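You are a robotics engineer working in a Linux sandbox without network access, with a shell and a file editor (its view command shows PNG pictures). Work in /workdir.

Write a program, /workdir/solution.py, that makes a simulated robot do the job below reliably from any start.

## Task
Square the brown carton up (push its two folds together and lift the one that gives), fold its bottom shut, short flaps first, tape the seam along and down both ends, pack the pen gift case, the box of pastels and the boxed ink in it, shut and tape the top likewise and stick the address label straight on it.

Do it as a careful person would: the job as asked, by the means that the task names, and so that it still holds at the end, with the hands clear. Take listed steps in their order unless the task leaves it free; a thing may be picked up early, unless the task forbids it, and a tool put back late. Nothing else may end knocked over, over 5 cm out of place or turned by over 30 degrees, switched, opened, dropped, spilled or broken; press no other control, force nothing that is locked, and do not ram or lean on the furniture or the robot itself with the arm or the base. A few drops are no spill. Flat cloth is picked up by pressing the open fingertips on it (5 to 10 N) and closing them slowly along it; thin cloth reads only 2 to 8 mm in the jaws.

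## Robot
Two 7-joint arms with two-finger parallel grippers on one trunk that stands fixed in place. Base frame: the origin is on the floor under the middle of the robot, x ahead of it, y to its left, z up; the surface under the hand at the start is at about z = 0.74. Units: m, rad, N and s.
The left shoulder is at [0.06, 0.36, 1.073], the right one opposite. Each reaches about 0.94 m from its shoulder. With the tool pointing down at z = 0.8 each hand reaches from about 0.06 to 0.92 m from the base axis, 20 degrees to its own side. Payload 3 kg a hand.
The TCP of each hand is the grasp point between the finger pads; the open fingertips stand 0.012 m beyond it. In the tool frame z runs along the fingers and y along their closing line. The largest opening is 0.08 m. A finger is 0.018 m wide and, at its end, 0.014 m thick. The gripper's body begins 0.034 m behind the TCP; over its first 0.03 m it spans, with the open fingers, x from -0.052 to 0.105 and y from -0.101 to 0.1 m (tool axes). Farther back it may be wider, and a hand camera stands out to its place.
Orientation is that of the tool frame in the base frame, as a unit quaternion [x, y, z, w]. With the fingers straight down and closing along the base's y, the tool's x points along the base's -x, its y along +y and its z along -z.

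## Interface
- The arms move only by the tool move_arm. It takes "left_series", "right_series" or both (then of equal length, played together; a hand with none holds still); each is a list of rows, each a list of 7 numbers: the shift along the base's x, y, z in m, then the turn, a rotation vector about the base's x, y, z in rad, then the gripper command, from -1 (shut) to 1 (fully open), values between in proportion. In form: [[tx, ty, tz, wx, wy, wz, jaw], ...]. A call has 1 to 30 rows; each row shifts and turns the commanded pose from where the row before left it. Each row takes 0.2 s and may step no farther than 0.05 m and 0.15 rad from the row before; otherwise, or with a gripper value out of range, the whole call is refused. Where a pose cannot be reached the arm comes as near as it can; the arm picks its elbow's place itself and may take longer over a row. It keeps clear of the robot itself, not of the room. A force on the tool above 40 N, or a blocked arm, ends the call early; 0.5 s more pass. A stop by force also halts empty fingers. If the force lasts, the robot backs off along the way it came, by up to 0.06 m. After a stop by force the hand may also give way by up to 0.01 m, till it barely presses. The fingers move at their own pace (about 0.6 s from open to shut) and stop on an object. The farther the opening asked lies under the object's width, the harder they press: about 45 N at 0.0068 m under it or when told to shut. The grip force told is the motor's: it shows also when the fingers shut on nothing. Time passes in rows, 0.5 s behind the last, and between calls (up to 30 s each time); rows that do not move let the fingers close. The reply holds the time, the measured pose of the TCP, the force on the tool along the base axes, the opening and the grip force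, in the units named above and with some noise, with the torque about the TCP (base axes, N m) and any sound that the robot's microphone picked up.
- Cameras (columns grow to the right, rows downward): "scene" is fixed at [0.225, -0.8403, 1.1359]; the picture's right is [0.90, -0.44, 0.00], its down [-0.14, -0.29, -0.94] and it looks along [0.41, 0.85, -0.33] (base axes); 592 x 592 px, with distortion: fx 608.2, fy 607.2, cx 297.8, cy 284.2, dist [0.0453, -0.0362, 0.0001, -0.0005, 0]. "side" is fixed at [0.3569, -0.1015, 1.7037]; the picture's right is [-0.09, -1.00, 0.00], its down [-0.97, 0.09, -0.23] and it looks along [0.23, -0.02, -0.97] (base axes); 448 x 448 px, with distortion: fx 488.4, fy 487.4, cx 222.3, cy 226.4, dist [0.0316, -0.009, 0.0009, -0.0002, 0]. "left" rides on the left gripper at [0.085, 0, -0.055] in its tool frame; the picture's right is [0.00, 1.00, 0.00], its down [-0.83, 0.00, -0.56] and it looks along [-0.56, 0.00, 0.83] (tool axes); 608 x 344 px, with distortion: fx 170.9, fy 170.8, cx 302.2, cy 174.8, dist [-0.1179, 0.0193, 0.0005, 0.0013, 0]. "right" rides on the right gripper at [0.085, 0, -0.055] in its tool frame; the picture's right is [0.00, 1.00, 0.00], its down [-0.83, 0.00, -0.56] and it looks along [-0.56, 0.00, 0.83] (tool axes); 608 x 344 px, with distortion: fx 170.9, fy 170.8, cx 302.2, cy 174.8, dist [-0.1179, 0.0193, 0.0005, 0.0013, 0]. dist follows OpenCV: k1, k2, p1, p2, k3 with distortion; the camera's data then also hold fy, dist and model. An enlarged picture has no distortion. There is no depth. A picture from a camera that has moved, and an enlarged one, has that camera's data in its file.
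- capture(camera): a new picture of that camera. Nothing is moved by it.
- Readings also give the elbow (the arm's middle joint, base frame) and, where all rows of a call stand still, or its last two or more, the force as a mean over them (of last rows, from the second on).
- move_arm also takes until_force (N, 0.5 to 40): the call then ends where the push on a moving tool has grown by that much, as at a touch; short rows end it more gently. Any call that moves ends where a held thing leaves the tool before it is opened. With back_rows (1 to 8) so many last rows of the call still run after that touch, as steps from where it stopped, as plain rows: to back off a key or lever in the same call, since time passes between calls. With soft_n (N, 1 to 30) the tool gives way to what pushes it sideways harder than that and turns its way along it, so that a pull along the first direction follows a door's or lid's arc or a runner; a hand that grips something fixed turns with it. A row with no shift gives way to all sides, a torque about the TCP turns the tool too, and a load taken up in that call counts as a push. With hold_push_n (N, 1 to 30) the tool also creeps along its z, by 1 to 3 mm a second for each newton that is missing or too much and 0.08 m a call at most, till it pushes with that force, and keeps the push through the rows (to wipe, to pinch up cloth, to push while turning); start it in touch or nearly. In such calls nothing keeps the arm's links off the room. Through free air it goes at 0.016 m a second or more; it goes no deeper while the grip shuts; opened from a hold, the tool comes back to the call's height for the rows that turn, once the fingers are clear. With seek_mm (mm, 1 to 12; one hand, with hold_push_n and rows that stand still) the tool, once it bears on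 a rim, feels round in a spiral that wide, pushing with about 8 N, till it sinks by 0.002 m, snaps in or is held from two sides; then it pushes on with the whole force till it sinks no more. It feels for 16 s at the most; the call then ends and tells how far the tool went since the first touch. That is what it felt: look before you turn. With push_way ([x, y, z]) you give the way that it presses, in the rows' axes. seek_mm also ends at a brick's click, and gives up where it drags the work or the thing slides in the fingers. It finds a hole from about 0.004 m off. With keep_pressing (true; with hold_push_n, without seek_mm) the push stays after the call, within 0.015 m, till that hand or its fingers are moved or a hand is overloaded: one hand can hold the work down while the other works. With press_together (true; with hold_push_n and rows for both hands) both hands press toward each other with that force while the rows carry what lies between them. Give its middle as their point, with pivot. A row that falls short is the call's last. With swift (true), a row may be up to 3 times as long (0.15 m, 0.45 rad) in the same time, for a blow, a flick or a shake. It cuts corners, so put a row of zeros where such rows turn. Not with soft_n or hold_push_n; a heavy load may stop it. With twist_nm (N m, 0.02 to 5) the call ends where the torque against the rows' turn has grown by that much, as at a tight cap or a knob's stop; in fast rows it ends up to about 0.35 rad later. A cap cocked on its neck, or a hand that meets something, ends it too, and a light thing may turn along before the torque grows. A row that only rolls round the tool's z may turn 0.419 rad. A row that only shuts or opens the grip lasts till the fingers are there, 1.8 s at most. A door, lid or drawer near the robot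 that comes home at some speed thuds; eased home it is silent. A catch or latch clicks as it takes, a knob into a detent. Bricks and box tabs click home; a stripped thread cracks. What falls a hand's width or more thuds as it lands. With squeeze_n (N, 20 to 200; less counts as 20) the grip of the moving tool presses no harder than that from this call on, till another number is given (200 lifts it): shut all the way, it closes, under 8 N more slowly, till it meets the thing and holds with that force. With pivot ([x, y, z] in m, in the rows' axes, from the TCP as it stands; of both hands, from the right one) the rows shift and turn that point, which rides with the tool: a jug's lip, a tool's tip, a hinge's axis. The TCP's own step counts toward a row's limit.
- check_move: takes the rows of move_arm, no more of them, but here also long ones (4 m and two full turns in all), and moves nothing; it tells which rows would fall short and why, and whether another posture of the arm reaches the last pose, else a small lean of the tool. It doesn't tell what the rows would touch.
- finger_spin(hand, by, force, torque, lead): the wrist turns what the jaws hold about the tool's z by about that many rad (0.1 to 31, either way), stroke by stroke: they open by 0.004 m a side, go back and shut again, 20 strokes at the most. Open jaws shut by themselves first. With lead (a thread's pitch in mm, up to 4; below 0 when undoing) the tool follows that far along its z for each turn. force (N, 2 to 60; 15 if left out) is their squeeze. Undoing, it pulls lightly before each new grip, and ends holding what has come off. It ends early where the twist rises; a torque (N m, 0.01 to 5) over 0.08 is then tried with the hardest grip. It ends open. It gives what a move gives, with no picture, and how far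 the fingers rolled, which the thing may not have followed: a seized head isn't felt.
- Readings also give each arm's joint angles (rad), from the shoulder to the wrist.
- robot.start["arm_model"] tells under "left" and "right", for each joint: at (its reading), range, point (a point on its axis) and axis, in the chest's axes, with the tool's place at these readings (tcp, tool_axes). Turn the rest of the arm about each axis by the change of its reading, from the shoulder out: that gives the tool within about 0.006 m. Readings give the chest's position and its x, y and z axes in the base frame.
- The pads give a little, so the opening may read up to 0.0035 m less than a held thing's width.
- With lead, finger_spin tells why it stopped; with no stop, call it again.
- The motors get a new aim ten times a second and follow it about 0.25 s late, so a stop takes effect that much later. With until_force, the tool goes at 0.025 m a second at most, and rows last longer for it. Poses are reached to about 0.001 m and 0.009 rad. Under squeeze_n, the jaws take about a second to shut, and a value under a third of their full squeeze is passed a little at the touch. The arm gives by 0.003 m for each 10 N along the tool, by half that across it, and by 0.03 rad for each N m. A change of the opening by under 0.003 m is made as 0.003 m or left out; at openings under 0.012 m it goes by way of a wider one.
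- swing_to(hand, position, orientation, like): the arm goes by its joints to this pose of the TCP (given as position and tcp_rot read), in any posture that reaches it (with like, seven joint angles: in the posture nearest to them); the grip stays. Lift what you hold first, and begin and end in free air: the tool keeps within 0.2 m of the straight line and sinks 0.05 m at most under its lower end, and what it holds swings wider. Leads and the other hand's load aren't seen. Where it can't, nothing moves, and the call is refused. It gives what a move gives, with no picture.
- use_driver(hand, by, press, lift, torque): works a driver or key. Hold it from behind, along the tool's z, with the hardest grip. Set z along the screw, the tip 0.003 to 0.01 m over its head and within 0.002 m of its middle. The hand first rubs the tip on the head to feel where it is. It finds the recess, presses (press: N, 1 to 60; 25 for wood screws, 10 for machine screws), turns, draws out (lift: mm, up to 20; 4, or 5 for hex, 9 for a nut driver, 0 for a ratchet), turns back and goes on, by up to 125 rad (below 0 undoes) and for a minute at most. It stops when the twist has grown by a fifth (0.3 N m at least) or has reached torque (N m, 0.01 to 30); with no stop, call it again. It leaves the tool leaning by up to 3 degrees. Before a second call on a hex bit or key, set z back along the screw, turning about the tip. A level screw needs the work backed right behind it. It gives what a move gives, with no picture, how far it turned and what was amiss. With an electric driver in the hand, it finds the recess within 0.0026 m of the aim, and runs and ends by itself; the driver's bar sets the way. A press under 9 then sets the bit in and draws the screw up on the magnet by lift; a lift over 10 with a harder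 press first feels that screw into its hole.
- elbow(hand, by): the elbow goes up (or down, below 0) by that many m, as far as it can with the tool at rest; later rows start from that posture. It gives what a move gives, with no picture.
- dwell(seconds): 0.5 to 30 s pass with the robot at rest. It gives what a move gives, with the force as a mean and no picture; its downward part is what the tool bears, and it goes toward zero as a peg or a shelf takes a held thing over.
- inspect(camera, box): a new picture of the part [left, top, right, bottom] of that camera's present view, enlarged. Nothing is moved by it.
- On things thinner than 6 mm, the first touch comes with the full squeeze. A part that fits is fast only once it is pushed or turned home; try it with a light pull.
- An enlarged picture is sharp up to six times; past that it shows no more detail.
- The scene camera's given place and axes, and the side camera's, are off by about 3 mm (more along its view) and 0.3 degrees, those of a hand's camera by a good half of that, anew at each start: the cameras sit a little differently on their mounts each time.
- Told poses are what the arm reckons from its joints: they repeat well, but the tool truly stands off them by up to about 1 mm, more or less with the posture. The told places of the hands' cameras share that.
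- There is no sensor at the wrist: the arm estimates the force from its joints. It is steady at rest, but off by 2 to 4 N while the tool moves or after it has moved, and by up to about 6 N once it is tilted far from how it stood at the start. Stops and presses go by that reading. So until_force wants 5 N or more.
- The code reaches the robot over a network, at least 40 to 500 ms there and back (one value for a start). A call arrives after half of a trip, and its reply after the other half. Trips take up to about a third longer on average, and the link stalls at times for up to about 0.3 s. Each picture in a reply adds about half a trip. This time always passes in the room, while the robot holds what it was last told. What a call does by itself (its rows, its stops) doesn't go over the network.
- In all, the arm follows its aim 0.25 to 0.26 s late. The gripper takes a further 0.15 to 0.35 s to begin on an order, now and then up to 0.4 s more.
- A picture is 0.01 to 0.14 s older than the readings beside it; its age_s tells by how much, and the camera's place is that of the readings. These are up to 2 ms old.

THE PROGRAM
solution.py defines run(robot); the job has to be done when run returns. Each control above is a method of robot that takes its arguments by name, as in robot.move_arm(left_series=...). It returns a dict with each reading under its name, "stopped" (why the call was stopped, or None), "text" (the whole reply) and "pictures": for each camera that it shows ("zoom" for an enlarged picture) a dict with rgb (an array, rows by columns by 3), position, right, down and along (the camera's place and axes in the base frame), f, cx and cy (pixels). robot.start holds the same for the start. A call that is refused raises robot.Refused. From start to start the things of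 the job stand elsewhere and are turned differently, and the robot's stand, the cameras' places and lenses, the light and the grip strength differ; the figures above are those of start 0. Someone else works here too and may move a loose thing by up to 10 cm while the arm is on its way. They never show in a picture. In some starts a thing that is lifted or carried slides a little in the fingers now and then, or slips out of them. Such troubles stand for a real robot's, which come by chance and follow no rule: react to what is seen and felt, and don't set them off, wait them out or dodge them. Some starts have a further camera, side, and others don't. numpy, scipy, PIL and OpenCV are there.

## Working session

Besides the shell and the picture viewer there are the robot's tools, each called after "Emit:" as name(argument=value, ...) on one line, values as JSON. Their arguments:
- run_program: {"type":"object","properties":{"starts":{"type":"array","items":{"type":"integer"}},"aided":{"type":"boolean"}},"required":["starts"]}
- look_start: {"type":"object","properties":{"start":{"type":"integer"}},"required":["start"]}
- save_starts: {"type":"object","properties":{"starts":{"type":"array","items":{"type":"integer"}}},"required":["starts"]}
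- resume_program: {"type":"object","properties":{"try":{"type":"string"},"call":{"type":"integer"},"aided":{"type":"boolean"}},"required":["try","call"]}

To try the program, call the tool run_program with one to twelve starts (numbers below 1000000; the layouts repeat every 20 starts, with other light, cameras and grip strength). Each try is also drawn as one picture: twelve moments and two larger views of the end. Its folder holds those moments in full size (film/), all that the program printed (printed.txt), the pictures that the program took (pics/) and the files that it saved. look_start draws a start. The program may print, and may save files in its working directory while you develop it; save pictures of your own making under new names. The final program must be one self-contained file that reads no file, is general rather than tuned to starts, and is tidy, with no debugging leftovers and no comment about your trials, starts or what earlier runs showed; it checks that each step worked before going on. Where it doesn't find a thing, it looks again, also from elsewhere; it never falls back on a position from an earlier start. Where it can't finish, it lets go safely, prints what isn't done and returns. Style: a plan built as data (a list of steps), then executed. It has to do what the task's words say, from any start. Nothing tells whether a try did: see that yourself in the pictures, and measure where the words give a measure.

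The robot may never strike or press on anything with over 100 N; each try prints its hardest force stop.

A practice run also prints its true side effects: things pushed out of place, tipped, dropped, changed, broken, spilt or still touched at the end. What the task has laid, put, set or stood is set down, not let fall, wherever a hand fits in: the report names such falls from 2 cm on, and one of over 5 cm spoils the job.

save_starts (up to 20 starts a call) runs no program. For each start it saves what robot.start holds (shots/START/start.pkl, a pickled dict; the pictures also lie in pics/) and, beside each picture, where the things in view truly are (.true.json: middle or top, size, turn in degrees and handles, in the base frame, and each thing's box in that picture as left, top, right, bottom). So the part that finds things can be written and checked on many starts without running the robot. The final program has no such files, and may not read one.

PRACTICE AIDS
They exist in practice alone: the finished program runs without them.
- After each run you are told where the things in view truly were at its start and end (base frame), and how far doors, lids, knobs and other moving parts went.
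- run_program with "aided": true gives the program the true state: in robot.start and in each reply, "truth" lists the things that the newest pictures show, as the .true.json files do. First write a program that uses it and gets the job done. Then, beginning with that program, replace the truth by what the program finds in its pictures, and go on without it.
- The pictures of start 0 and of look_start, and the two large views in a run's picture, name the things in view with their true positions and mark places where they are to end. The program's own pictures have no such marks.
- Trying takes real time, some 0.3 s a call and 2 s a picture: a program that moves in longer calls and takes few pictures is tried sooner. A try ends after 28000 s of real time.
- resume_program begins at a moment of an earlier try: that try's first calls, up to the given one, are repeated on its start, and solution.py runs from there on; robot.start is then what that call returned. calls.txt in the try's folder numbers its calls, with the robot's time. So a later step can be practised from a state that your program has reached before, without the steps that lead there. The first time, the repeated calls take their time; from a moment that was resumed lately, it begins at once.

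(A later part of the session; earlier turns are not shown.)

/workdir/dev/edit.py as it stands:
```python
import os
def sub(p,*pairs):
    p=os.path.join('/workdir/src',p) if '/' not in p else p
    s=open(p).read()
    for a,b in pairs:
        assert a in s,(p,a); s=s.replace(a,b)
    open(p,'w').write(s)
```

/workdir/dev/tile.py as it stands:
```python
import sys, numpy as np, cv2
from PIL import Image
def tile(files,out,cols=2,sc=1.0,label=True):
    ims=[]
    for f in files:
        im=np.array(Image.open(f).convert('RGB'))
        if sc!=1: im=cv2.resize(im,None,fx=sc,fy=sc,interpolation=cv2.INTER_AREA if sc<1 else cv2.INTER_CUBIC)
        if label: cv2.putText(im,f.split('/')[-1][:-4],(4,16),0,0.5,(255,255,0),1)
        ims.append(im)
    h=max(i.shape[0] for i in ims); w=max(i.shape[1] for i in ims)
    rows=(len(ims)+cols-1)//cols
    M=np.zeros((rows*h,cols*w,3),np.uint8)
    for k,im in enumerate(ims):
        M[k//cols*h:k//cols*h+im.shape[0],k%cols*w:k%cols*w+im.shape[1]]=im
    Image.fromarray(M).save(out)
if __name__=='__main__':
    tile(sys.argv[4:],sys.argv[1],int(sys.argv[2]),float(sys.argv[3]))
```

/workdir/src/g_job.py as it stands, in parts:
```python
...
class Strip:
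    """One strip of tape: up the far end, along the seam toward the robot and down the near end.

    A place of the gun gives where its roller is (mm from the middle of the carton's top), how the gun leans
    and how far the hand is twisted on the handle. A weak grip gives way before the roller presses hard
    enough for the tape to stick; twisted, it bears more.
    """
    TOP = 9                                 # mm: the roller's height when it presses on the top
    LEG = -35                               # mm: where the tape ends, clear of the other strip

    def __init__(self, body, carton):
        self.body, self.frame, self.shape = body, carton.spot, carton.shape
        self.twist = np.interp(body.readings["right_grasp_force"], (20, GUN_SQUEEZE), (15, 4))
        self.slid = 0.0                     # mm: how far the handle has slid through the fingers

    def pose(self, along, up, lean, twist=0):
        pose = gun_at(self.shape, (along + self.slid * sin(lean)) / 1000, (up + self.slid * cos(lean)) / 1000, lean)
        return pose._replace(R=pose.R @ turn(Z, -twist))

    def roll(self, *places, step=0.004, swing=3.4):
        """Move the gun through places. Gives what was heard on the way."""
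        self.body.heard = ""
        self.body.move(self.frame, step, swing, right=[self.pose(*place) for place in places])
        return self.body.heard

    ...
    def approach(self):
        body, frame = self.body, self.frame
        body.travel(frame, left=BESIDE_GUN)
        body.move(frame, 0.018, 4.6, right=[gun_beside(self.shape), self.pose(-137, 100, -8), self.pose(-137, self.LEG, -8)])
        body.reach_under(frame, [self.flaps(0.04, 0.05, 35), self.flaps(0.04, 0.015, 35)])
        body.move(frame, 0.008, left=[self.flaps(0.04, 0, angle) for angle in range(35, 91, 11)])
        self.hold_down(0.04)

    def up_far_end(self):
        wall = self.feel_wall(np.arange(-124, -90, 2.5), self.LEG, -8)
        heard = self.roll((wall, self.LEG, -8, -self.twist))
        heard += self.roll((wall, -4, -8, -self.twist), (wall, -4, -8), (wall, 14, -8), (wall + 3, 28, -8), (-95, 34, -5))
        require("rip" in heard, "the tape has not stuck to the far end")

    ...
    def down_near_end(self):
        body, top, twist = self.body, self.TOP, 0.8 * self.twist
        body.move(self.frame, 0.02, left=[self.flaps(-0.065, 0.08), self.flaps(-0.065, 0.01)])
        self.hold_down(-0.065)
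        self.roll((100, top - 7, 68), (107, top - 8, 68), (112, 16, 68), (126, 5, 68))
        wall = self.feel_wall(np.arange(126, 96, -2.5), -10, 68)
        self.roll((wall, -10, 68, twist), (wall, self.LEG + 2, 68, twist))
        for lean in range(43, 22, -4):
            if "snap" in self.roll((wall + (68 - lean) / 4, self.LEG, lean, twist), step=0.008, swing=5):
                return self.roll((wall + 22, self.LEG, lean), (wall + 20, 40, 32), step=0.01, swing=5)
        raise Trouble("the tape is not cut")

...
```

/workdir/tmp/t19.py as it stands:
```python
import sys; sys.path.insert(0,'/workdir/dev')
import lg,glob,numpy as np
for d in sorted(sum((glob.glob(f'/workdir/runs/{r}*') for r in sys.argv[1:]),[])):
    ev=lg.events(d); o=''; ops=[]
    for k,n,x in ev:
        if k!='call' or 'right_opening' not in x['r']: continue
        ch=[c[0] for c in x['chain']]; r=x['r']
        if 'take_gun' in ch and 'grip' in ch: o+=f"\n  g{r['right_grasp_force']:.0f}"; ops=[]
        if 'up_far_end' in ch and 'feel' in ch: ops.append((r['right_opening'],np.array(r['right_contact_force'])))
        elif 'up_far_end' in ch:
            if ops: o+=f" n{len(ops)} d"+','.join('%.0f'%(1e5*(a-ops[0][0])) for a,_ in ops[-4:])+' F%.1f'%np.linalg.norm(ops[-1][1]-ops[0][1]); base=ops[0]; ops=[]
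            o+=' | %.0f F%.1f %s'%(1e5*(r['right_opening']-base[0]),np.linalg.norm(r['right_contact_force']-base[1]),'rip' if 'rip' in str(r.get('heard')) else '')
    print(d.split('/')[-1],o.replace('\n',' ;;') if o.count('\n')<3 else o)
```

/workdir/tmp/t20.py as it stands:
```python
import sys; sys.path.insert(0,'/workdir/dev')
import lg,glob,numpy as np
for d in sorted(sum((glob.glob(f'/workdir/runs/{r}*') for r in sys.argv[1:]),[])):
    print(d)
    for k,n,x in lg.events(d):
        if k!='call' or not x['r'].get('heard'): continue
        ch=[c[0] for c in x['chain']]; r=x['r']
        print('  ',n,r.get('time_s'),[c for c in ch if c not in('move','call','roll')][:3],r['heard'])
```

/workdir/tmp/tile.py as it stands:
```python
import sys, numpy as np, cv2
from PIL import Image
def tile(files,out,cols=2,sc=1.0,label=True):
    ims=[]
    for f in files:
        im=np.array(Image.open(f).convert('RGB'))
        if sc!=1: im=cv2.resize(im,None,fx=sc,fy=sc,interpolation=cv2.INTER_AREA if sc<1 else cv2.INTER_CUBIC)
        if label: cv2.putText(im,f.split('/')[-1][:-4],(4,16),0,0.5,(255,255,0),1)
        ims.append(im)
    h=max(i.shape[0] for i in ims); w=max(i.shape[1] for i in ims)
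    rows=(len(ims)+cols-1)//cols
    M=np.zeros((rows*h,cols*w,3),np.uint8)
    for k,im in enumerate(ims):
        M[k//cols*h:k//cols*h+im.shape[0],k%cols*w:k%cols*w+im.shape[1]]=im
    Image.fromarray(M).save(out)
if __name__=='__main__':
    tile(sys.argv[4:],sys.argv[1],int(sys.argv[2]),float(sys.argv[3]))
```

Emit:
resume_program(try="128_start81", call=151)

```text
start 81: the program ran to its end; ended at 390 s after 6 calls; force stops 0; side effects: none; picture: runs/138_start81/film.png
truly, at the start (base frame, m): brown carton middle [0.506, -0.248, 0.742], turned -97.0 degrees; pen gift case middle [0.371, 0.056, 0.753], turned 68.0 degrees; brown carton inside top [0.464, -0.243, 0.813], turned -97.0 degrees; box of pastels middle [0.488, -0.074, 0.752], turned 26.0 degrees; boxed ink middle [0.612, -0.114, 0.766], turned 92.0 degrees; address label middle [0.552, 0.049, 0.815], turned -82.0 degrees; brown carton back bottom flap middle [0.405, -0.376, 0.751], turned to 0.0 degrees (shut 90.0, open 0.0); brown carton back wall middle [0.489, -0.387, 0.751], turned to 178.0 degrees (shut 90.0, open 0.0); brown carton right bottom flap middle [0.405, -0.412, 0.744], turned to -0.0 degrees (shut 90.0, open 0.0); label feeder middle [0.577, 0.053, 0.777], turned -82.0 degrees; brown carton back top flap middle [0.572, -0.397, 0.751], turned to 0.0 degrees (shut 90.0, open 0.0); brown carton front bottom flap middle [0.423, -0.237, 0.742], turned to 0.0 degrees (shut 90.0, open 0.0); brown carton left bottom flap middle [0.431, -0.203, 0.748], turned to 0.0 degrees (shut 90.0, open 0.0); brown carton left wall middle [0.51, -0.213, 0.748], turned to 2.0 degrees (shut 90.0, open 0.0); brown carton front top flap middle [0.589, -0.258, 0.742],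 turned to 0.0 degrees (shut 90.0, open 0.0); brown carton left top flap middle [0.589, -0.223, 0.748], turned to 0.0 degrees (shut 90.0, open 0.0)
truly, at the end (base frame, m): brown carton middle [0.42, -0.205, 0.859], turned -140.0 degrees; pen gift case middle [0.371, 0.056, 0.753], turned 68.0 degrees; box of pastels middle [0.455, 0.013, 0.752], turned 0.0 degrees; boxed ink middle [0.612, -0.114, 0.766], turned 92.0 degrees; address label middle [0.552, 0.049, 0.815], turned -82.0 degrees; brown carton right bottom flap middle [0.41, -0.307, 0.903], turned to 91.0 degrees (shut 90.0, open 0.0); brown carton back bottom flap middle [0.492, -0.295, 0.929], turned to 52.9 degrees (shut 90.0, open 0.0); brown carton right wall middle [0.383, -0.329, 0.859], turned to 88.9 degrees (shut 90.0, open 0.0); brown carton back wall middle [0.51, -0.317, 0.859], turned to 91.1 degrees (shut 90.0, open 0.0); brown carton front bottom flap middle [0.438, -0.227, 0.929], turned to 52.8 degrees (shut 90.0, open 0.0); brown carton right top flap middle [0.382, -0.329, 0.779], turned to -0.0 degrees (shut 90.0, open 0.0); label feeder middle [0.577, 0.053, 0.777], turned -82.0 degrees; brown carton left bottom flap middle [0.519, -0.215, 0.904], turned to 88.9 degrees (shut 90.0, open 0.0); brown carton back top flap middle [0.509, -0.317, 0.775], turned to 0.7 degrees (shut 90.0, open 0.0); blue tape gun middle [0.679, -0.636, 0.769], turned 5.0 degrees; brown carton left wall middle [0.547, -0.193, 0.859], turned to 88.9 degrees (shut 90.0, open 0.0)
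truly, parts that move: brown carton back bottom flap turns from 90 (shut) to 0 (open) degrees: 0 at the start, 0 to 52.9 on the way, 52.9 at the end; brown carton back wall turns from 90 (shut) to 0 (open) degrees: 178 at the start, 91.1 to 178 on the way, 91.1 at the end; brown carton right bottom flap turns from 90 (shut) to 0 (open) degrees: -0 at the start, -0 to 91 on the way, 91 at the end; brown carton back top flap turns from 90 (shut) to 0 (open) degrees: 0 at the start, 0 to 0.7 on the way, 0.7 at the end; brown carton front bottom flap turns from 90 (shut) to 0 (open) degrees: 0 at the start, 0 to 52.8 on the way, 52.8 at the end; brown carton left bottom flap turns from 90 (shut) to 0 (open) degrees: 0 at the start, 0 to 88.9 on the way, 88.9 at the end; brown carton left wall turns from 90 (shut) to 0 (open) degrees: 2 at the start, 2 to 88.9 on the way, 88.9 at the end; brown carton front top flap turns from 90 (shut) to 0 (open) degrees: 0 at the start, 0 to 0.8 on the way, 0.8 at the end
```

```bash
cd /workdir && d=runs/138_start81; python dev/tile.py tmp/v.png 2 1.4 $(ls $d/pics/*zoom*.png)
```

```text
(no output)
```

View /workdir/tmp/v.png

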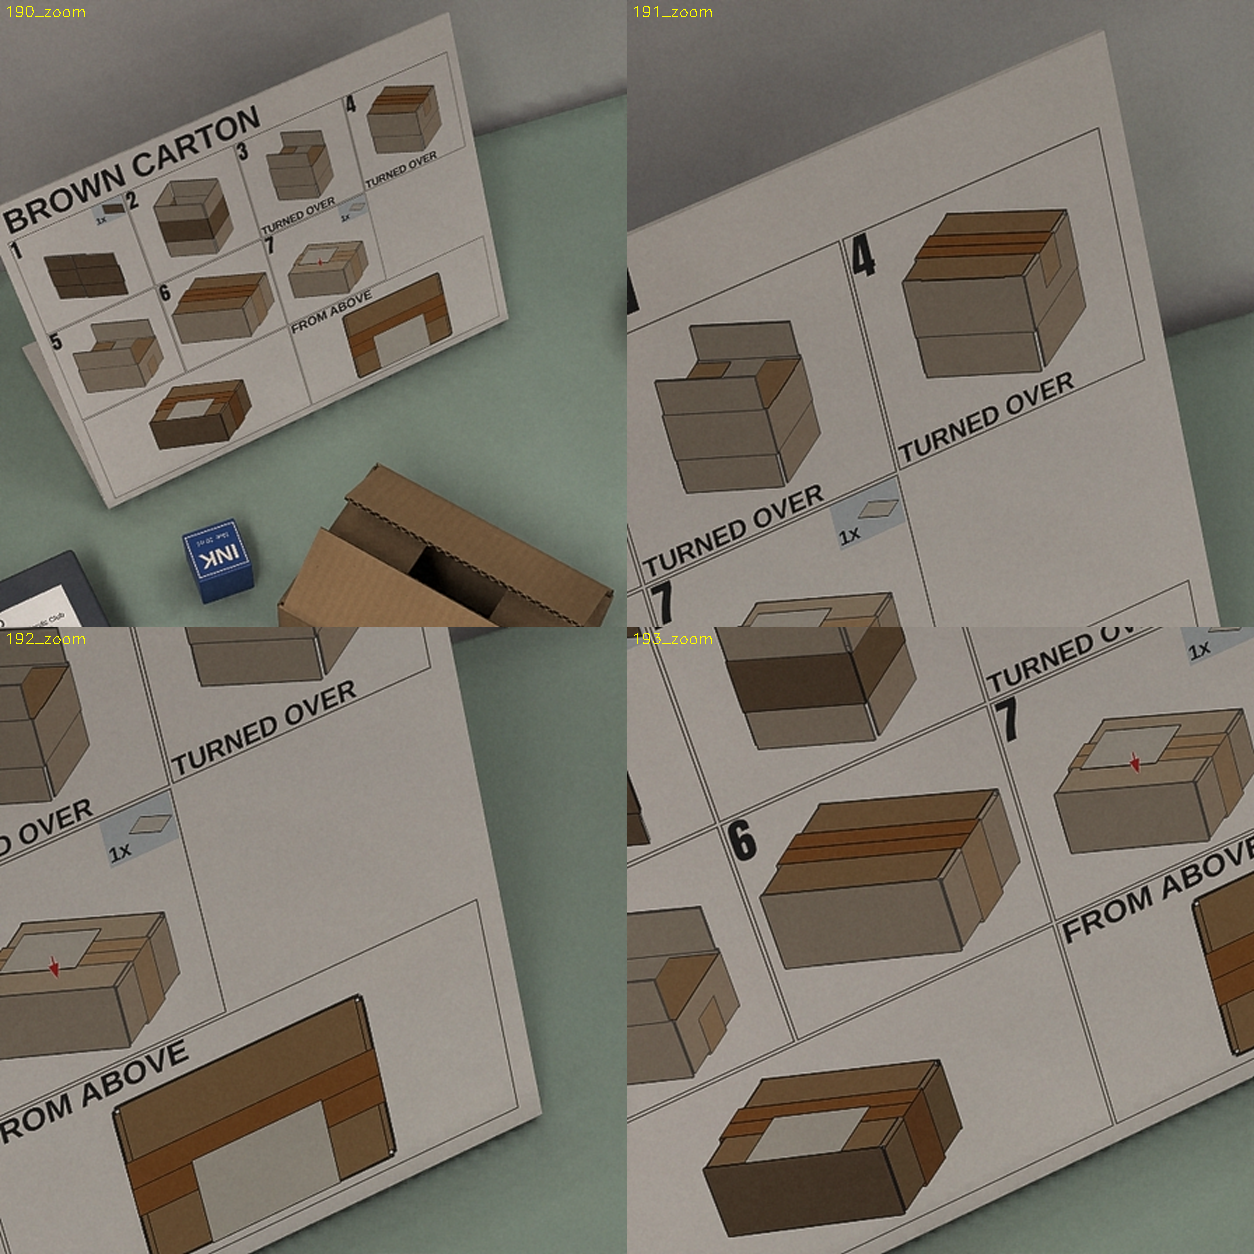

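```bash
cd /workdir && grep -n -i "rip" tmp/src_c12/*.py | head; grep -n -B14 -A22 '"rip" in' tmp/src_c12/g_job.py | sed -n 1,60p | cut -c1-170; for d in runs/11[4-9]_* runs/120_*; do echo "$d: $(grep -i 'tape\|legs' $d/printed.txt | cut -c1-70 | sort | uniq -c | tr '\n' ';' | cut -c1-200)"; done
```

```text
tmp/src_c12/a_base.py:202:GUN_GRIP = Pose(vec(0.06, 0, 0), turn(Y, -14) @ tool(-Z, -X))
tmp/src_c12/c_motion.py:142:    def grip(self, hand, width, **options):
tmp/src_c12/e_poses.py:50:class Quarter(namedtuple("Quarter", "before after axis angle grip roll tilts swing")):
tmp/src_c12/e_poses.py:69:    point = (depth(quarter.before.centred() @ Q.T) + lift) * Z + Q @ quarter.grip + (quarter.axis @ (HALF_L, HALF_W, 0) + gap) * out
tmp/src_c12/e_poses.py:115:    return Pose(vec(along, aside, shape.middle + SHUT_END + up) + R @ (GUN_GRIP.p - GUN_ROLLER), R @ GUN_GRIP.R, 0.0)
tmp/src_c12/e_poses.py:119:    R = pose.R @ GUN_GRIP.R.T
tmp/src_c12/e_poses.py:120:    return np.c_[pose.p + (GUN_BALLS[:, :3] - GUN_GRIP.p) @ R.T, GUN_BALLS[:, 3]]
tmp/src_c12/e_poses.py:125:    return Pose(GUN_GRIP.p + (GUN_HEIGHT + up) * Z, GUN_GRIP.R, width)
tmp/src_c12/e_poses.py:130:    return Pose(vec(0.45, spot.y, TRAVEL), spot.R @ GUN_GRIP.R, 0.0)
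tmp/src_c12/g_job.py:79:                require(body.grip(hand, 0.0, squeeze_n=20) > 0.002, "the fingers shut on nothing")
307-        body.travel(frame, left=BESIDE_GUN)
308-        roll((0, 100, 0, 120), (-137, 100, -8), (-137, -50, -8), step=0.018, swing=4.6)
309-        body.reach_under(frame, [astride_flaps(shape, 35, 0.04, 0.05), astride_flaps(shape, 35, 0.04, 0.015)])
310-        body.move(frame, 0.008, left=[astride_flaps(shape, angle, 0.04) for angle in range(35, 91, 11)])
311-        body.move(frame, 0.003, left=astride_flaps(shape, 90, 0.04, -0.009))
312-
313-        wall = self.feel(frame, lambda along: gun(along, -50, -8), np.arange(-128, -94, 2.5), -X, 2.4) + 2.5
314-        require(wall < -94, "the gun's roller meets nothing")
315-        body.heard = ""
316-        roll((wall, 8, -8), (wall + 3, 19, -8), (-95, 22, -5))
317-        top = self.feel(frame, lambda up: gun(-95, up, -5), np.arange(20, -1, -2), Z, 5)
318-        roll((-85, top, -2))
319-        body.move(frame, 0.02, left=[astride_flaps(shape, 90, 0.04, 0.03), shifted(astride_flaps(shape, 90, 0.04, 0.08), -0.15 * Y)])
320-        roll((-40, top, 3), (0, top, 6), (50, top, 12), (95, top, 20), (100, top - 5, 50), step=0.008, swing=2.6)
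321:        require("rip" in body.heard, "no tape came off the roll")
322-
323-        body.move(frame, 0.02, left=[astride_flaps(shape, 90, -0.065, 0.08), astride_flaps(shape, 90, -0.065, 0.01)])
324-        body.move(frame, 0.004, left=astride_flaps(shape, 90, -0.065, -0.011))
325-        roll((100, top - 7, 68), (107, top - 8, 68), (112, 16, 68), (126, 5, 68))
326-        wall = self.feel(frame, lambda along: gun(along, -10, 68), np.r_[126, np.arange(122, 109, -2)], X, 3) - 3
327-        roll((wall, -40, 68))
328-        body.heard = ""
329-        for lean in range(43, 26, -4):
330-            roll((wall + (68 - lean) / 4, -43, lean), step=0.008, swing=5)
331-            if "snap" in body.heard:
332-                break
333-        require("snap" in body.heard, "the tape is not cut")
334-        roll((wall + 20, -44, lean), (wall + 17, 40, 32), step=0.01, swing=5)
335-        body.move(frame, 0.02, left=[astride_flaps(shape, 90, -0.065, 0.05), BESIDE_GUN])
336-        roll((100, 100, 20, 40), (0, 100, 0, 120), step=0.02, swing=4.6)
337-
338-    def check_shut(self, shape):
339-        self.observe(shape.flaps(90, 90))
340-        self.eyes.search("tape on the seam", lambda views: seam_is_taped(views, self.carton), self.carton.spot, AROUND)
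341-
342-    # ---- packing
343-
runs/114_start22:       1 Not done: tape the top;      1 tape the bottom: the gun's roller meets nothing;      4 tape the top: the gun's roller meets nothing;
runs/114_start24:       1 Not done: tape the bottom;      4 tape the bottom: the gun's roller meets nothing;
runs/114_start25:       1 Not done: tape the bottom;      4 tape the bottom: the gun's roller meets nothing;
runs/114_start28:       1 Not done: tape the bottom;      4 tape the bottom: the gun's roller meets nothing;
runs/114_start33:       1 tape the top: stopped in row 4 (right hand): the held thing left the t;
runs/114_start39:       1 Not done: tape the bottom;      4 tape the bottom: the gun's roller meets nothing;
runs/115_start23: 
runs/115_start24: 
runs/115_start28:       1 Not done: tape the bottom;      1 tape the bottom: left hand out of reach, approached as far as the arm ;      1 tape the bottom: no tape came off the roll;      3 tape the bottom: right hand 
runs/115_start39:       1 Not done: tape the bottom;      4 tape the bottom: left hand out of reach, approached as far as the arm ;      1 tape the bottom: the tape is not cut;
runs/116_start39: 
runs/117_start28: 
runs/118_start39:       1 tape the top: no tape came off the roll;
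runs/119_start39: 
runs/120_start39:       1 legs [[], []];      1 tape the top: the tape has not stuck to the far end;
```

```bash
cd /workdir && python tmp/t20.py 118 119 120 | cut -c1-100 | awk '{printf "%s ;", $0} END {print ""}' | sed "s/[][']//g; s/  */ /g; s/, lay, tape//g; s#/workdir#\n#g" | fold -w 220; grep -n -A14 "^def exp" runs/119_start39/solution.py | cut -c1-200; cat runs/119_start39/printed.txt | head -40; python tmp/t19.py 118 120
```

```text
/runs/118_start39 ; 191 364.4 up_far_end rip, rip ; 198 370.1 feel, along_seam, lay rip ; 201 381.6 along_seam rip, rip, rip, rip, rip ; 202 385.5 along_seam rip, rip ; 209 401.0 feel, feel_wall, down_near_end rip ; 211 
404.8 down_near_end rip, rip ; 214 409.2 down_near_end snap ; 420 843.5 up_far_end rip, snap, rip ; 431 860.8 along_seam snap ;
/runs/119_start39 ; 420 838.1 exp rip ; 424 842.0 exp rip ; 434 853.0 feel, along_seam, exp rip ; 437 863.7 along_seam, exp rip, rip, rip, rip, rip ; 438 867.7 along_seam, exp rip ; 439 871.0 down_near_end, exp rip ;
/runs/120_start39 ; 477 940.1 up_far_end rip, rip ; 482 943.9 feel, along_seam, lay rip ; 486 956.1 along_seam rip, rip, rip, rip, rip ; 487 960.0 along_seam rip ; 498 977.4 feel, feel_wall, down_near_end rip ; 500 980.7
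 down_near_end rip ; 504 986.2 down_near_end snap ;
1913:def exp(job):
1914-    body = job.body; s = Strip(body, job.carton)
1915-    def roll(*p, **k):
1916-        h = s.roll(*p, **k); F = body.force('right', s.frame); T = vec(*body.readings['right_torque']) @ s.frame.R
1917-        print(np.round(p[-1]).astype(int), f"F{F[0]:.1f},{F[2]:.1f} T{100*T[1]:.0f} o{1000*body.opening('right'):.1f}", h)
1918-    wall = s.feel_wall(np.arange(-124, -90, 2.5), -34, -8)
1919-    for up in (-34, -28, -22, -16, -10, -4): roll((wall, up, -8, -s.twist))
1920-    roll((wall, -4, -8)); roll((wall, 12, -8)); roll((wall + 3, 26, -8), (-95, 32, -5))
1921-    s.along_seam(); print(s.slid); s.down_near_end(); s.withdraw(); job.lay_gun_down('home'); print(job.is_taped(UPRIGHT)); ends(job)
[-106  -34   -8  -12] F-3.8,-3.2 T84 o26.5 rip
[-106  -28   -8  -12] F-2.5,-4.5 T87 o26.6 
[-106  -22   -8  -12] F-3.0,-3.9 T67 o26.6 
[-106  -16   -8  -12] F-1.4,-4.4 T66 o26.6 
[-106  -10   -8  -12] F-1.5,-5.6 T59 o26.6 rip
[-106   -4   -8  -12] F-1.6,-6.2 T67 o26.6 
[-106   -4   -8] F0.5,-4.7 T20 o22.6 
[-106   12   -8] F0.5,-3.9 T19 o22.6 
[-95  32  -5] F2.6,-4.9 T5 o22.0 
11
exp: stopped in row 6 (left hand): the force on the tool passed its limit at 44 N (the readings are from after the stop); the commanded pose is now the mea
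118_start39  ;;  g20 n8 d0,0,10,30 F3.4 | 0 F2.0 rip | 0 F1.8  ;;  g20 n8 d0,0,10,20 F3.1 | 0 F1.0 rip | 0 F1.6 
120_start39  ;;  g20 n8 d0,0,10,20 F3.3 | 0 F1.5  ;;  g20 n8 d0,0,10,20 F3.5 | 0 F1.2 rip
```

```bash
cd /workdir && python - <<'E'
import sys; sys.path.insert(0,'dev')
from edit import sub
sub('src/g_job.py',
("""    LEG = -35                               # mm: where the tape ends, clear of the other strip
""","""    ANCHOR = -33                            # mm: where the tape is first pressed on, clear of the other strip
    LEG = -43                               # mm: how far down the ends it is rolled
"""),
("self.pose(-137, self.LEG, -8)","self.pose(-137, self.ANCHOR, -8)"),
("""2.5), self.LEG, -8)
        heard = self.roll((wall, self.LEG, -8, -self.twist))
""","""2.5), self.ANCHOR, -8)
        heard = self.roll((wall, self.ANCHOR, -8, -self.twist))
        heard += self.roll((wall, self.LEG, -8, -self.twist))
"""),
("(wall, self.LEG + 2, 68, twist))","(wall, self.LEG, 68, twist))"))
E
dev/go from=128_start84:7 snap=2
```

```text
resume 128_start84 call 124 (7, 'tape the bottom')
```

```bash
cd /workdir && python - <<'E'
import sys; sys.path.insert(0,'dev')
from edit import sub
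sub('src/g_job.py',
("""        heard = self.roll((wall, self.ANCHOR, -8, -self.twist))
        heard += self.roll((wall, self.LEG, -8, -self.twist))
        heard += self.roll(""","""        for up in (self.ANCHOR, self.LEG):
            self.roll((wall, up, -8, -self.twist))
        heard = self.roll("""))
E
dev/go from=128_start84:7 snap=2
```

```text
resume 128_start84 call 124 (7, 'tape the bottom')
```

Emit:
resume_program(try="128_start84", call=124)

```text
start 84: the program ran to its end; ended at 1039 s after 394 calls; force stops 0; side effects: none; picture: runs/139_start84/film.png
truly, at the start (base frame, m): pen gift case middle [0.399, 0.021, 0.753], turned -98.0 degrees; brown carton inside top [0.38, -0.194, 0.813], turned -80.0 degrees; box of pastels middle [0.507, 0.076, 0.752], turned -27.0 degrees; boxed ink middle [0.508, -0.016, 0.766], turned -173.0 degrees; address label middle [0.667, 0.051, 0.815], turned -112.0 degrees; label feeder middle [0.691, 0.041, 0.777], turned -112.0 degrees; brown carton back wall middle [0.446, -0.324, 0.751], turned to 178.0 degrees (shut 90.0, open 0.0); brown carton back top flap middle [0.528, -0.31, 0.751], turned to 0.0 degrees (shut 90.0, open 0.0); brown carton right wall middle [0.452, -0.359, 0.744], turned to 2.0 degrees (shut 90.0, open 0.0); brown carton right top flap middle [0.531, -0.345, 0.744], turned to -0.0 degrees (shut 90.0, open 0.0); brown carton back bottom flap middle [0.363, -0.339, 0.751], turned to 0.0 degrees (shut 90.0, open 0.0); brown carton right bottom flap middle [0.373, -0.373, 0.744], turned to -0.0 degrees (shut 90.0, open 0.0); brown carton front top flap middle [0.504, -0.172, 0.742], turned to 0.0 degrees (shut 90.0, open 0.0); brown carton left wall middle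 [0.416, -0.152, 0.748], turned to 2.0 degrees (shut 90.0, open 0.0); brown carton left top flap middle [0.494, -0.138, 0.748], turned to 0.0 degrees (shut 90.0, open 0.0); brown carton front bottom flap middle [0.339, -0.201, 0.742], turned to 0.0 degrees (shut 90.0, open 0.0)
truly, at the end (base frame, m): brown carton middle [0.445, -0.211, 0.79], turned 34.0 degrees; pen gift case middle [0.491, -0.303, 0.76], turned 45.0 degrees; brown carton inside top [0.485, -0.271, 0.748], turned 34.0 degrees; box of pastels middle [0.455, -0.267, 0.758], turned 49.0 degrees; boxed ink middle [0.478, -0.254, 0.798], turned -57.0 degrees; address label middle [0.48, -0.248, 0.84], turned -56.0 degrees; brown carton left top flap middle [0.427, -0.309, 0.834], turned to 90.0 degrees (shut 90.0, open 0.0); brown carton back top flap middle [0.508, -0.299, 0.838], turned to 90.3 degrees (shut 90.0, open 0.0); brown carton left wall middle [0.398, -0.329, 0.79], turned to 88.2 degrees (shut 90.0, open 0.0); blue tape gun middle [0.61, -0.583, 0.769], turned -1.0 degrees; brown carton back wall middle [0.528, -0.328, 0.79], turned to 91.8 degrees (shut 90.0, open 0.0); brown carton front top flap middle [0.465, -0.241, 0.838], turned to 90.3 degrees (shut 90.0, open 0.0); brown carton left bottom flap middle [0.427, -0.309, 0.745], turned to 89.7 degrees (shut 90.0, open 0.0); brown carton right top flap middle [0.546, -0.231, 0.834], turned to 90.0 degrees (shut 90.0, open 0.0); brown carton back bottom flap middle [0.508, -0.299, 0.742], turned to 90.0 degrees (shut 90.0, open 0.0)
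truly, parts that move: brown carton back wall turns from 90 (shut) to 0 (open) degrees: 178 at the start, 45 to 178 on the way, 91.8 at the end; brown carton back top flap turns from 90 (shut) to 0 (open) degrees: 0 at the start, -134.7 to 90.3 on the way, 90.3 at the end; brown carton right wall turns from 90 (shut) to 0 (open) degrees: 2 at the start, 2 to 135 on the way, 88.2 at the end; brown carton right top flap turns from 90 (shut) to 0 (open) degrees: -0 at the start, -0 to 144.8 on the way, 90 at the end; brown carton back bottom flap turns from 90 (shut) to 0 (open) degrees: 0 at the start, -0.2 to 90.4 on the way, 90 at the end; brown carton right bottom flap turns from 90 (shut) to 0 (open) degrees: -0 at the start, -0 to 161.3 on the way, 89.7 at the end; brown carton front top flap turns from 90 (shut) to 0 (open) degrees: 0 at the start, -137.4 to 90.3 on the way, 90.3 at the end; brown carton left wall turns from 90 (shut) to 0 (open) degrees: 2 at the start, 2 to 135 on the way, 88.2 at the end
legs [[63], [55]]
legs [[], []]
Done.
```

```bash
cd /workdir && rm -rf tmp/src_ctx16 && cp -r src tmp/src_ctx16 && dev/go snap=2
```

```text
(no output)
```

Emit:
run_program(starts=[160,161,162,163,167,170,171,172,174,175,176,179])

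```text
start 160: the program ran to its end; ended at 1048 s after 499 calls; force stops 2, the hardest at 40 N; side effects: none; picture: runs/140_start160/film.png
truly, at the start (base frame, m): brown carton middle [0.562, -0.177, 0.742], turned -53.0 degrees; pen gift case middle [0.47, 0.077, 0.753], turned -84.0 degrees; brown carton inside top [0.528, -0.202, 0.813], turned -53.0 degrees; box of pastels middle [0.593, 0.124, 0.752], turned 54.0 degrees; boxed ink middle [0.618, 0.002, 0.766], turned -173.0 degrees; address label middle [0.707, 0.024, 0.815], turned -85.0 degrees; brown carton left bottom flap middle [0.477, -0.197, 0.748], turned to 0.0 degrees (shut 90.0, open 0.0); brown carton front bottom flap middle [0.495, -0.227, 0.742], turned to 0.0 degrees (shut 90.0, open 0.0); brown carton back bottom flap middle [0.578, -0.339, 0.751], turned to 0.0 degrees (shut 90.0, open 0.0); brown carton left wall middle [0.541, -0.149, 0.748], turned to 2.0 degrees (shut 90.0, open 0.0); brown carton right bottom flap middle [0.602, -0.365, 0.744], turned to -0.0 degrees (shut 90.0, open 0.0); label feeder middle [0.732, 0.027, 0.777], turned -85.0 degrees; brown carton back wall middle [0.645, -0.289, 0.751], turned to 178.0 degrees (shut 90.0, open 0.0); brown carton left top flap middle [0.605, -0.101, 0.748], turned to 0.0 degrees (shut 90.0, open 0.0); brown carton front top flap middle [0.629, -0.127, 0.742], turned to 0.0 degrees (shut 90.0, open 0.0); brown carton back top flap middle [0.713, -0.239, 0.751], turned to 0.0 degrees (shut 90.0, open 0.0)
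truly, at the end (base frame, m): brown carton middle [0.484, -0.171, 0.79], turned 34.0 degrees; pen gift case middle [0.533, -0.262, 0.76], turned 46.0 degrees; brown carton inside top [0.524, -0.231, 0.748], turned 34.0 degrees; box of pastels middle [0.495, -0.226, 0.758], turned 48.0 degrees; boxed ink middle [0.517, -0.217, 0.798], turned -146.0 degrees; address label middle [0.518, -0.21, 0.84], turned -56.0 degrees; brown carton left top flap middle [0.466, -0.269, 0.834], turned to 90.0 degrees (shut 90.0, open 0.0); brown carton left wall middle [0.437, -0.29, 0.79], turned to 88.7 degrees (shut 90.0, open 0.0); brown carton back top flap middle [0.547, -0.259, 0.838], turned to 90.3 degrees (shut 90.0, open 0.0); brown carton back wall middle [0.567, -0.288, 0.79], turned to 91.3 degrees (shut 90.0, open 0.0); blue tape gun middle [0.69, -0.562, 0.769], turned 2.0 degrees; brown carton front top flap middle [0.504, -0.201, 0.838], turned to 90.3 degrees (shut 90.0, open 0.0); brown carton left bottom flap middle [0.466, -0.269, 0.745], turned to 89.7 degrees (shut 90.0, open 0.0)
truly, parts that move: brown carton left bottom flap turns from 90 (shut) to 0 (open) degrees: 0 at the start, 0 to 157.4 on the way, 89.7 at the end; brown carton front bottom flap turns from 90 (shut) to 0 (open) degrees: 0 at the start, 0 to 90.4 on the way, 90 at the end; brown carton back bottom flap turns from 90 (shut) to 0 (open) degrees: 0 at the start, -0.1 to 90.4 on the way, 90 at the end; brown carton left wall turns from 90 (shut) to 0 (open) degrees: 2 at the start, 2 to 135 on the way, 88.7 at the end; brown carton right bottom flap turns from 90 (shut) to 0 (open) degrees: -0 at the start, -0 to 165 on the way, 89.7 at the end; brown carton back wall turns from 90 (shut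) to 0 (open) degrees: 178 at the start, 45 to 178 on the way, 91.3 at the end; brown carton left top flap turns from 90 (shut) to 0 (open) degrees: 0 at the start, -2.4 to 147.8 on the way, 90 at the end; brown carton front top flap turns from 90 (shut) to 0 (open) degrees: 0 at the start, -136.6 to 90.3 on the way, 90.3 at the end
legs [[64], [60]]
legs [[], []]
Done.

start 161: the program ran to its end; ended at 1108 s after 526 calls; force stops 0; side effects: none; picture: runs/140_start161/film.png
truly, at the start (base frame, m): brown carton middle [0.506, -0.248, 0.742], turned -97.0 degrees; pen gift case middle [0.371, 0.056, 0.753], turned 68.0 degrees; brown carton inside top [0.464, -0.243, 0.813], turned -97.0 degrees; box of pastels middle [0.488, -0.075, 0.752], turned 26.0 degrees; boxed ink middle [0.612, -0.115, 0.766], turned 92.0 degrees; address label middle [0.552, 0.049, 0.815], turned -82.0 degrees; label feeder middle [0.578, 0.053, 0.777], turned -82.0 degrees; brown carton back wall middle [0.488, -0.387, 0.751], turned to 178.0 degrees (shut 90.0, open 0.0); brown carton back top flap middle [0.572, -0.397, 0.751], turned to 0.0 degrees (shut 90.0, open 0.0); brown carton back bottom flap middle [0.405, -0.376, 0.751], turned to 0.0 degrees (shut 90.0, open 0.0); brown carton front top flap middle [0.589, -0.258, 0.742], turned to 0.0 degrees (shut 90.0, open 0.0); brown carton left wall middle [0.51, -0.213, 0.748], turned to 2.0 degrees (shut 90.0, open 0.0); brown carton front bottom flap middle [0.422, -0.238, 0.742], turned to 0.0 degrees (shut 90.0, open 0.0); brown carton left top flap middle [0.589, -0.223, 0.748], turned to 0.0 degrees (shut 90.0, open 0.0); brown carton left bottom flap middle [0.431, -0.203, 0.748], turned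 to 0.0 degrees (shut 90.0, open 0.0); blue tape gun middle [0.542, -0.615, 0.769], turned 4.0 degrees
truly, at the end (base frame, m): brown carton middle [0.432, -0.198, 0.79], turned 39.0 degrees; pen gift case middle [0.487, -0.287, 0.76], turned -129.0 degrees; brown carton inside top [0.477, -0.254, 0.748], turned 39.0 degrees; box of pastels middle [0.446, -0.255, 0.758], turned 50.0 degrees; boxed ink middle [0.469, -0.241, 0.798], turned -142.0 degrees; address label middle [0.469, -0.233, 0.84], turned -51.0 degrees; blue tape gun middle [0.547, -0.614, 0.769], turned 4.0 degrees; brown carton left top flap middle [0.422, -0.298, 0.834], turned to 90.0 degrees (shut 90.0, open 0.0); brown carton left wall middle [0.394, -0.321, 0.79], turned to 89.4 degrees (shut 90.0, open 0.0); brown carton back top flap middle [0.501, -0.282, 0.838], turned to 90.3 degrees (shut 90.0, open 0.0); label feeder middle [0.578, 0.053, 0.777], turned -82.0 degrees; brown carton back wall middle [0.523, -0.31, 0.79], turned to 90.6 degrees (shut 90.0, open 0.0); brown carton front top flap middle [0.454, -0.226, 0.838], turned to 90.3 degrees (shut 90.0, open 0.0); brown carton left bottom flap middle [0.422, -0.298, 0.745], turned to 89.7 degrees (shut 90.0, open 0.0); brown carton right top flap middle [0.533, -0.21, 0.834], turned to 90.0 degrees (shut 90.0, open 0.0); brown carton back bottom flap middle [0.501, -0.282, 0.742], turned to 90.0 degrees (shut 90.0, open 0.0)
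truly, parts that move: brown carton back wall turns from 90 (shut) to 0 (open) degrees: 178 at the start, 45 to 178 on the way, 90.6 at the end; brown carton back top flap turns from 90 (shut) to 0 (open) degrees: 0 at the start, -135.4 to 90.4 on the way, 90.3 at the end; brown carton back bottom flap turns from 90 (shut) to 0 (open) degrees: 0 at the start, 0 to 90.4 on the way, 90 at the end; brown carton front top flap turns from 90 (shut) to 0 (open) degrees: 0 at the start, -136.9 to 90.3 on the way, 90.3 at the end; brown carton left wall turns from 90 (shut) to 0 (open) degrees: 2 at the start, 2 to 135 on the way, 89.4 at the end; brown carton front bottom flap turns from 90 (shut) to 0 (open) degrees: 0 at the start, 0 to 90.3 on the way, 90 at the end; brown carton left top flap turns from 90 (shut) to 0 (open) degrees: 0 at the start, -1.6 to 146.6 on the way, 90 at the end; brown carton left bottom flap turns from 90 (shut) to 0 (open) degrees: 0 at the start, 0 to 157.9 on the way, 89.7 at the end
legs [[60], [59]]
legs [[], []]
Done.

start 162: the program ran to its end; ended at 1103 s after 511 calls; force stops 1, the hardest at 40 N; side effects: none; picture: runs/140_start162/film.png
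truly, at the start (base frame, m): brown carton middle [0.499, -0.164, 0.742], turned -10.0 degrees; pen gift case middle [0.446, 0.208, 0.753], turned -87.0 degrees; brown carton inside top [0.491, -0.206, 0.813], turned -10.0 degrees; box of pastels middle [0.551, 0.183, 0.752], turned -108.0 degrees; boxed ink middle [0.595, 0.032, 0.766], turned 36.0 degrees; address label middle [0.723, 0.154, 0.815], turned -76.0 degrees; blue tape gun middle [0.59, -0.397, 0.769], turned -3.0 degrees; brown carton front bottom flap middle [0.484, -0.247, 0.742], turned to 0.0 degrees (shut 90.0, open 0.0); brown carton left bottom flap middle [0.45, -0.237, 0.748], turned to 0.0 degrees (shut 90.0, open 0.0); brown carton back bottom flap middle [0.621, -0.271, 0.751], turned to 0.0 degrees (shut 90.0, open 0.0); label feeder middle [0.748, 0.161, 0.777], turned -76.0 degrees; brown carton left wall middle [0.464, -0.158, 0.748], turned to 2.0 degrees (shut 90.0, open 0.0); brown carton back wall middle [0.636, -0.189, 0.751], turned to 178.0 degrees (shut 90.0, open 0.0); brown carton front top flap middle [0.513, -0.082, 0.742], turned to 0.0 degrees (shut 90.0, open 0.0); brown carton left top flap middle [0.478, -0.079, 0.748], turned to 0.0 degrees (shut 90.0, open 0.0); brown carton back top flap middle [0.651, -0.106, 0.751], turned to 0.0 degrees (shut 90.0, open 0.0)
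truly, at the end (base frame, m): brown carton middle [0.459, -0.138, 0.79], turned 40.0 degrees; pen gift case middle [0.522, -0.219, 0.76], turned 52.0 degrees; brown carton inside top [0.505, -0.193, 0.748], turned 40.0 degrees; box of pastels middle [0.472, -0.192, 0.758], turned -126.0 degrees; boxed ink middle [0.496, -0.179, 0.798], turned 40.0 degrees; address label middle [0.495, -0.178, 0.84], turned -50.0 degrees; blue tape gun middle [0.593, -0.397, 0.769], turned -2.0 degrees; brown carton left top flap middle [0.45, -0.239, 0.834], turned to 90.0 degrees (shut 90.0, open 0.0); brown carton left wall middle [0.423, -0.262, 0.79], turned to 89.6 degrees (shut 90.0, open 0.0); brown carton back top flap middle [0.528, -0.221, 0.838], turned to 90.3 degrees (shut 90.0, open 0.0); brown carton back wall middle [0.551, -0.248, 0.79], turned to 90.4 degrees (shut 90.0, open 0.0)
truly, parts that move: brown carton front bottom flap turns from 90 (shut) to 0 (open) degrees: 0 at the start, 0 to 90.4 on the way, 90 at the end; brown carton left bottom flap turns from 90 (shut) to 0 (open) degrees: 0 at the start, 0 to 159.2 on the way, 89.7 at the end; brown carton back bottom flap turns from 90 (shut) to 0 (open) degrees: 0 at the start, -0.1 to 90.4 on the way, 90 at the end; brown carton left wall turns from 90 (shut) to 0 (open) degrees: 2 at the start, 2 to 135 on the way, 89.6 at the end; brown carton back wall turns from 90 (shut) to 0 (open) degrees: 178 at the start, 45 to 178 on the way, 90.4 at the end; brown carton front top flap turns from 90 (shut) to 0 (open) degrees: 0 at the start, -136.4 to 90.3 on the way, 90.3 at the end; brown carton left top flap turns from 90 (shut) to 0 (open) degrees: 0 at the start, -3.1 to 146.6 on the way, 90 at the end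; brown carton back top flap turns from 90 (shut) to 0 (open) degrees: 0 at the start, -134.4 to 90.3 on the way, 90.3 at the end
legs [[64], [62]]
legs [[], []]
Done.

start 163: the program ran to its end; ended at 970 s after 459 calls; force stops 10, the hardest at 62 N; side effects: none; picture: runs/140_start163/film.png
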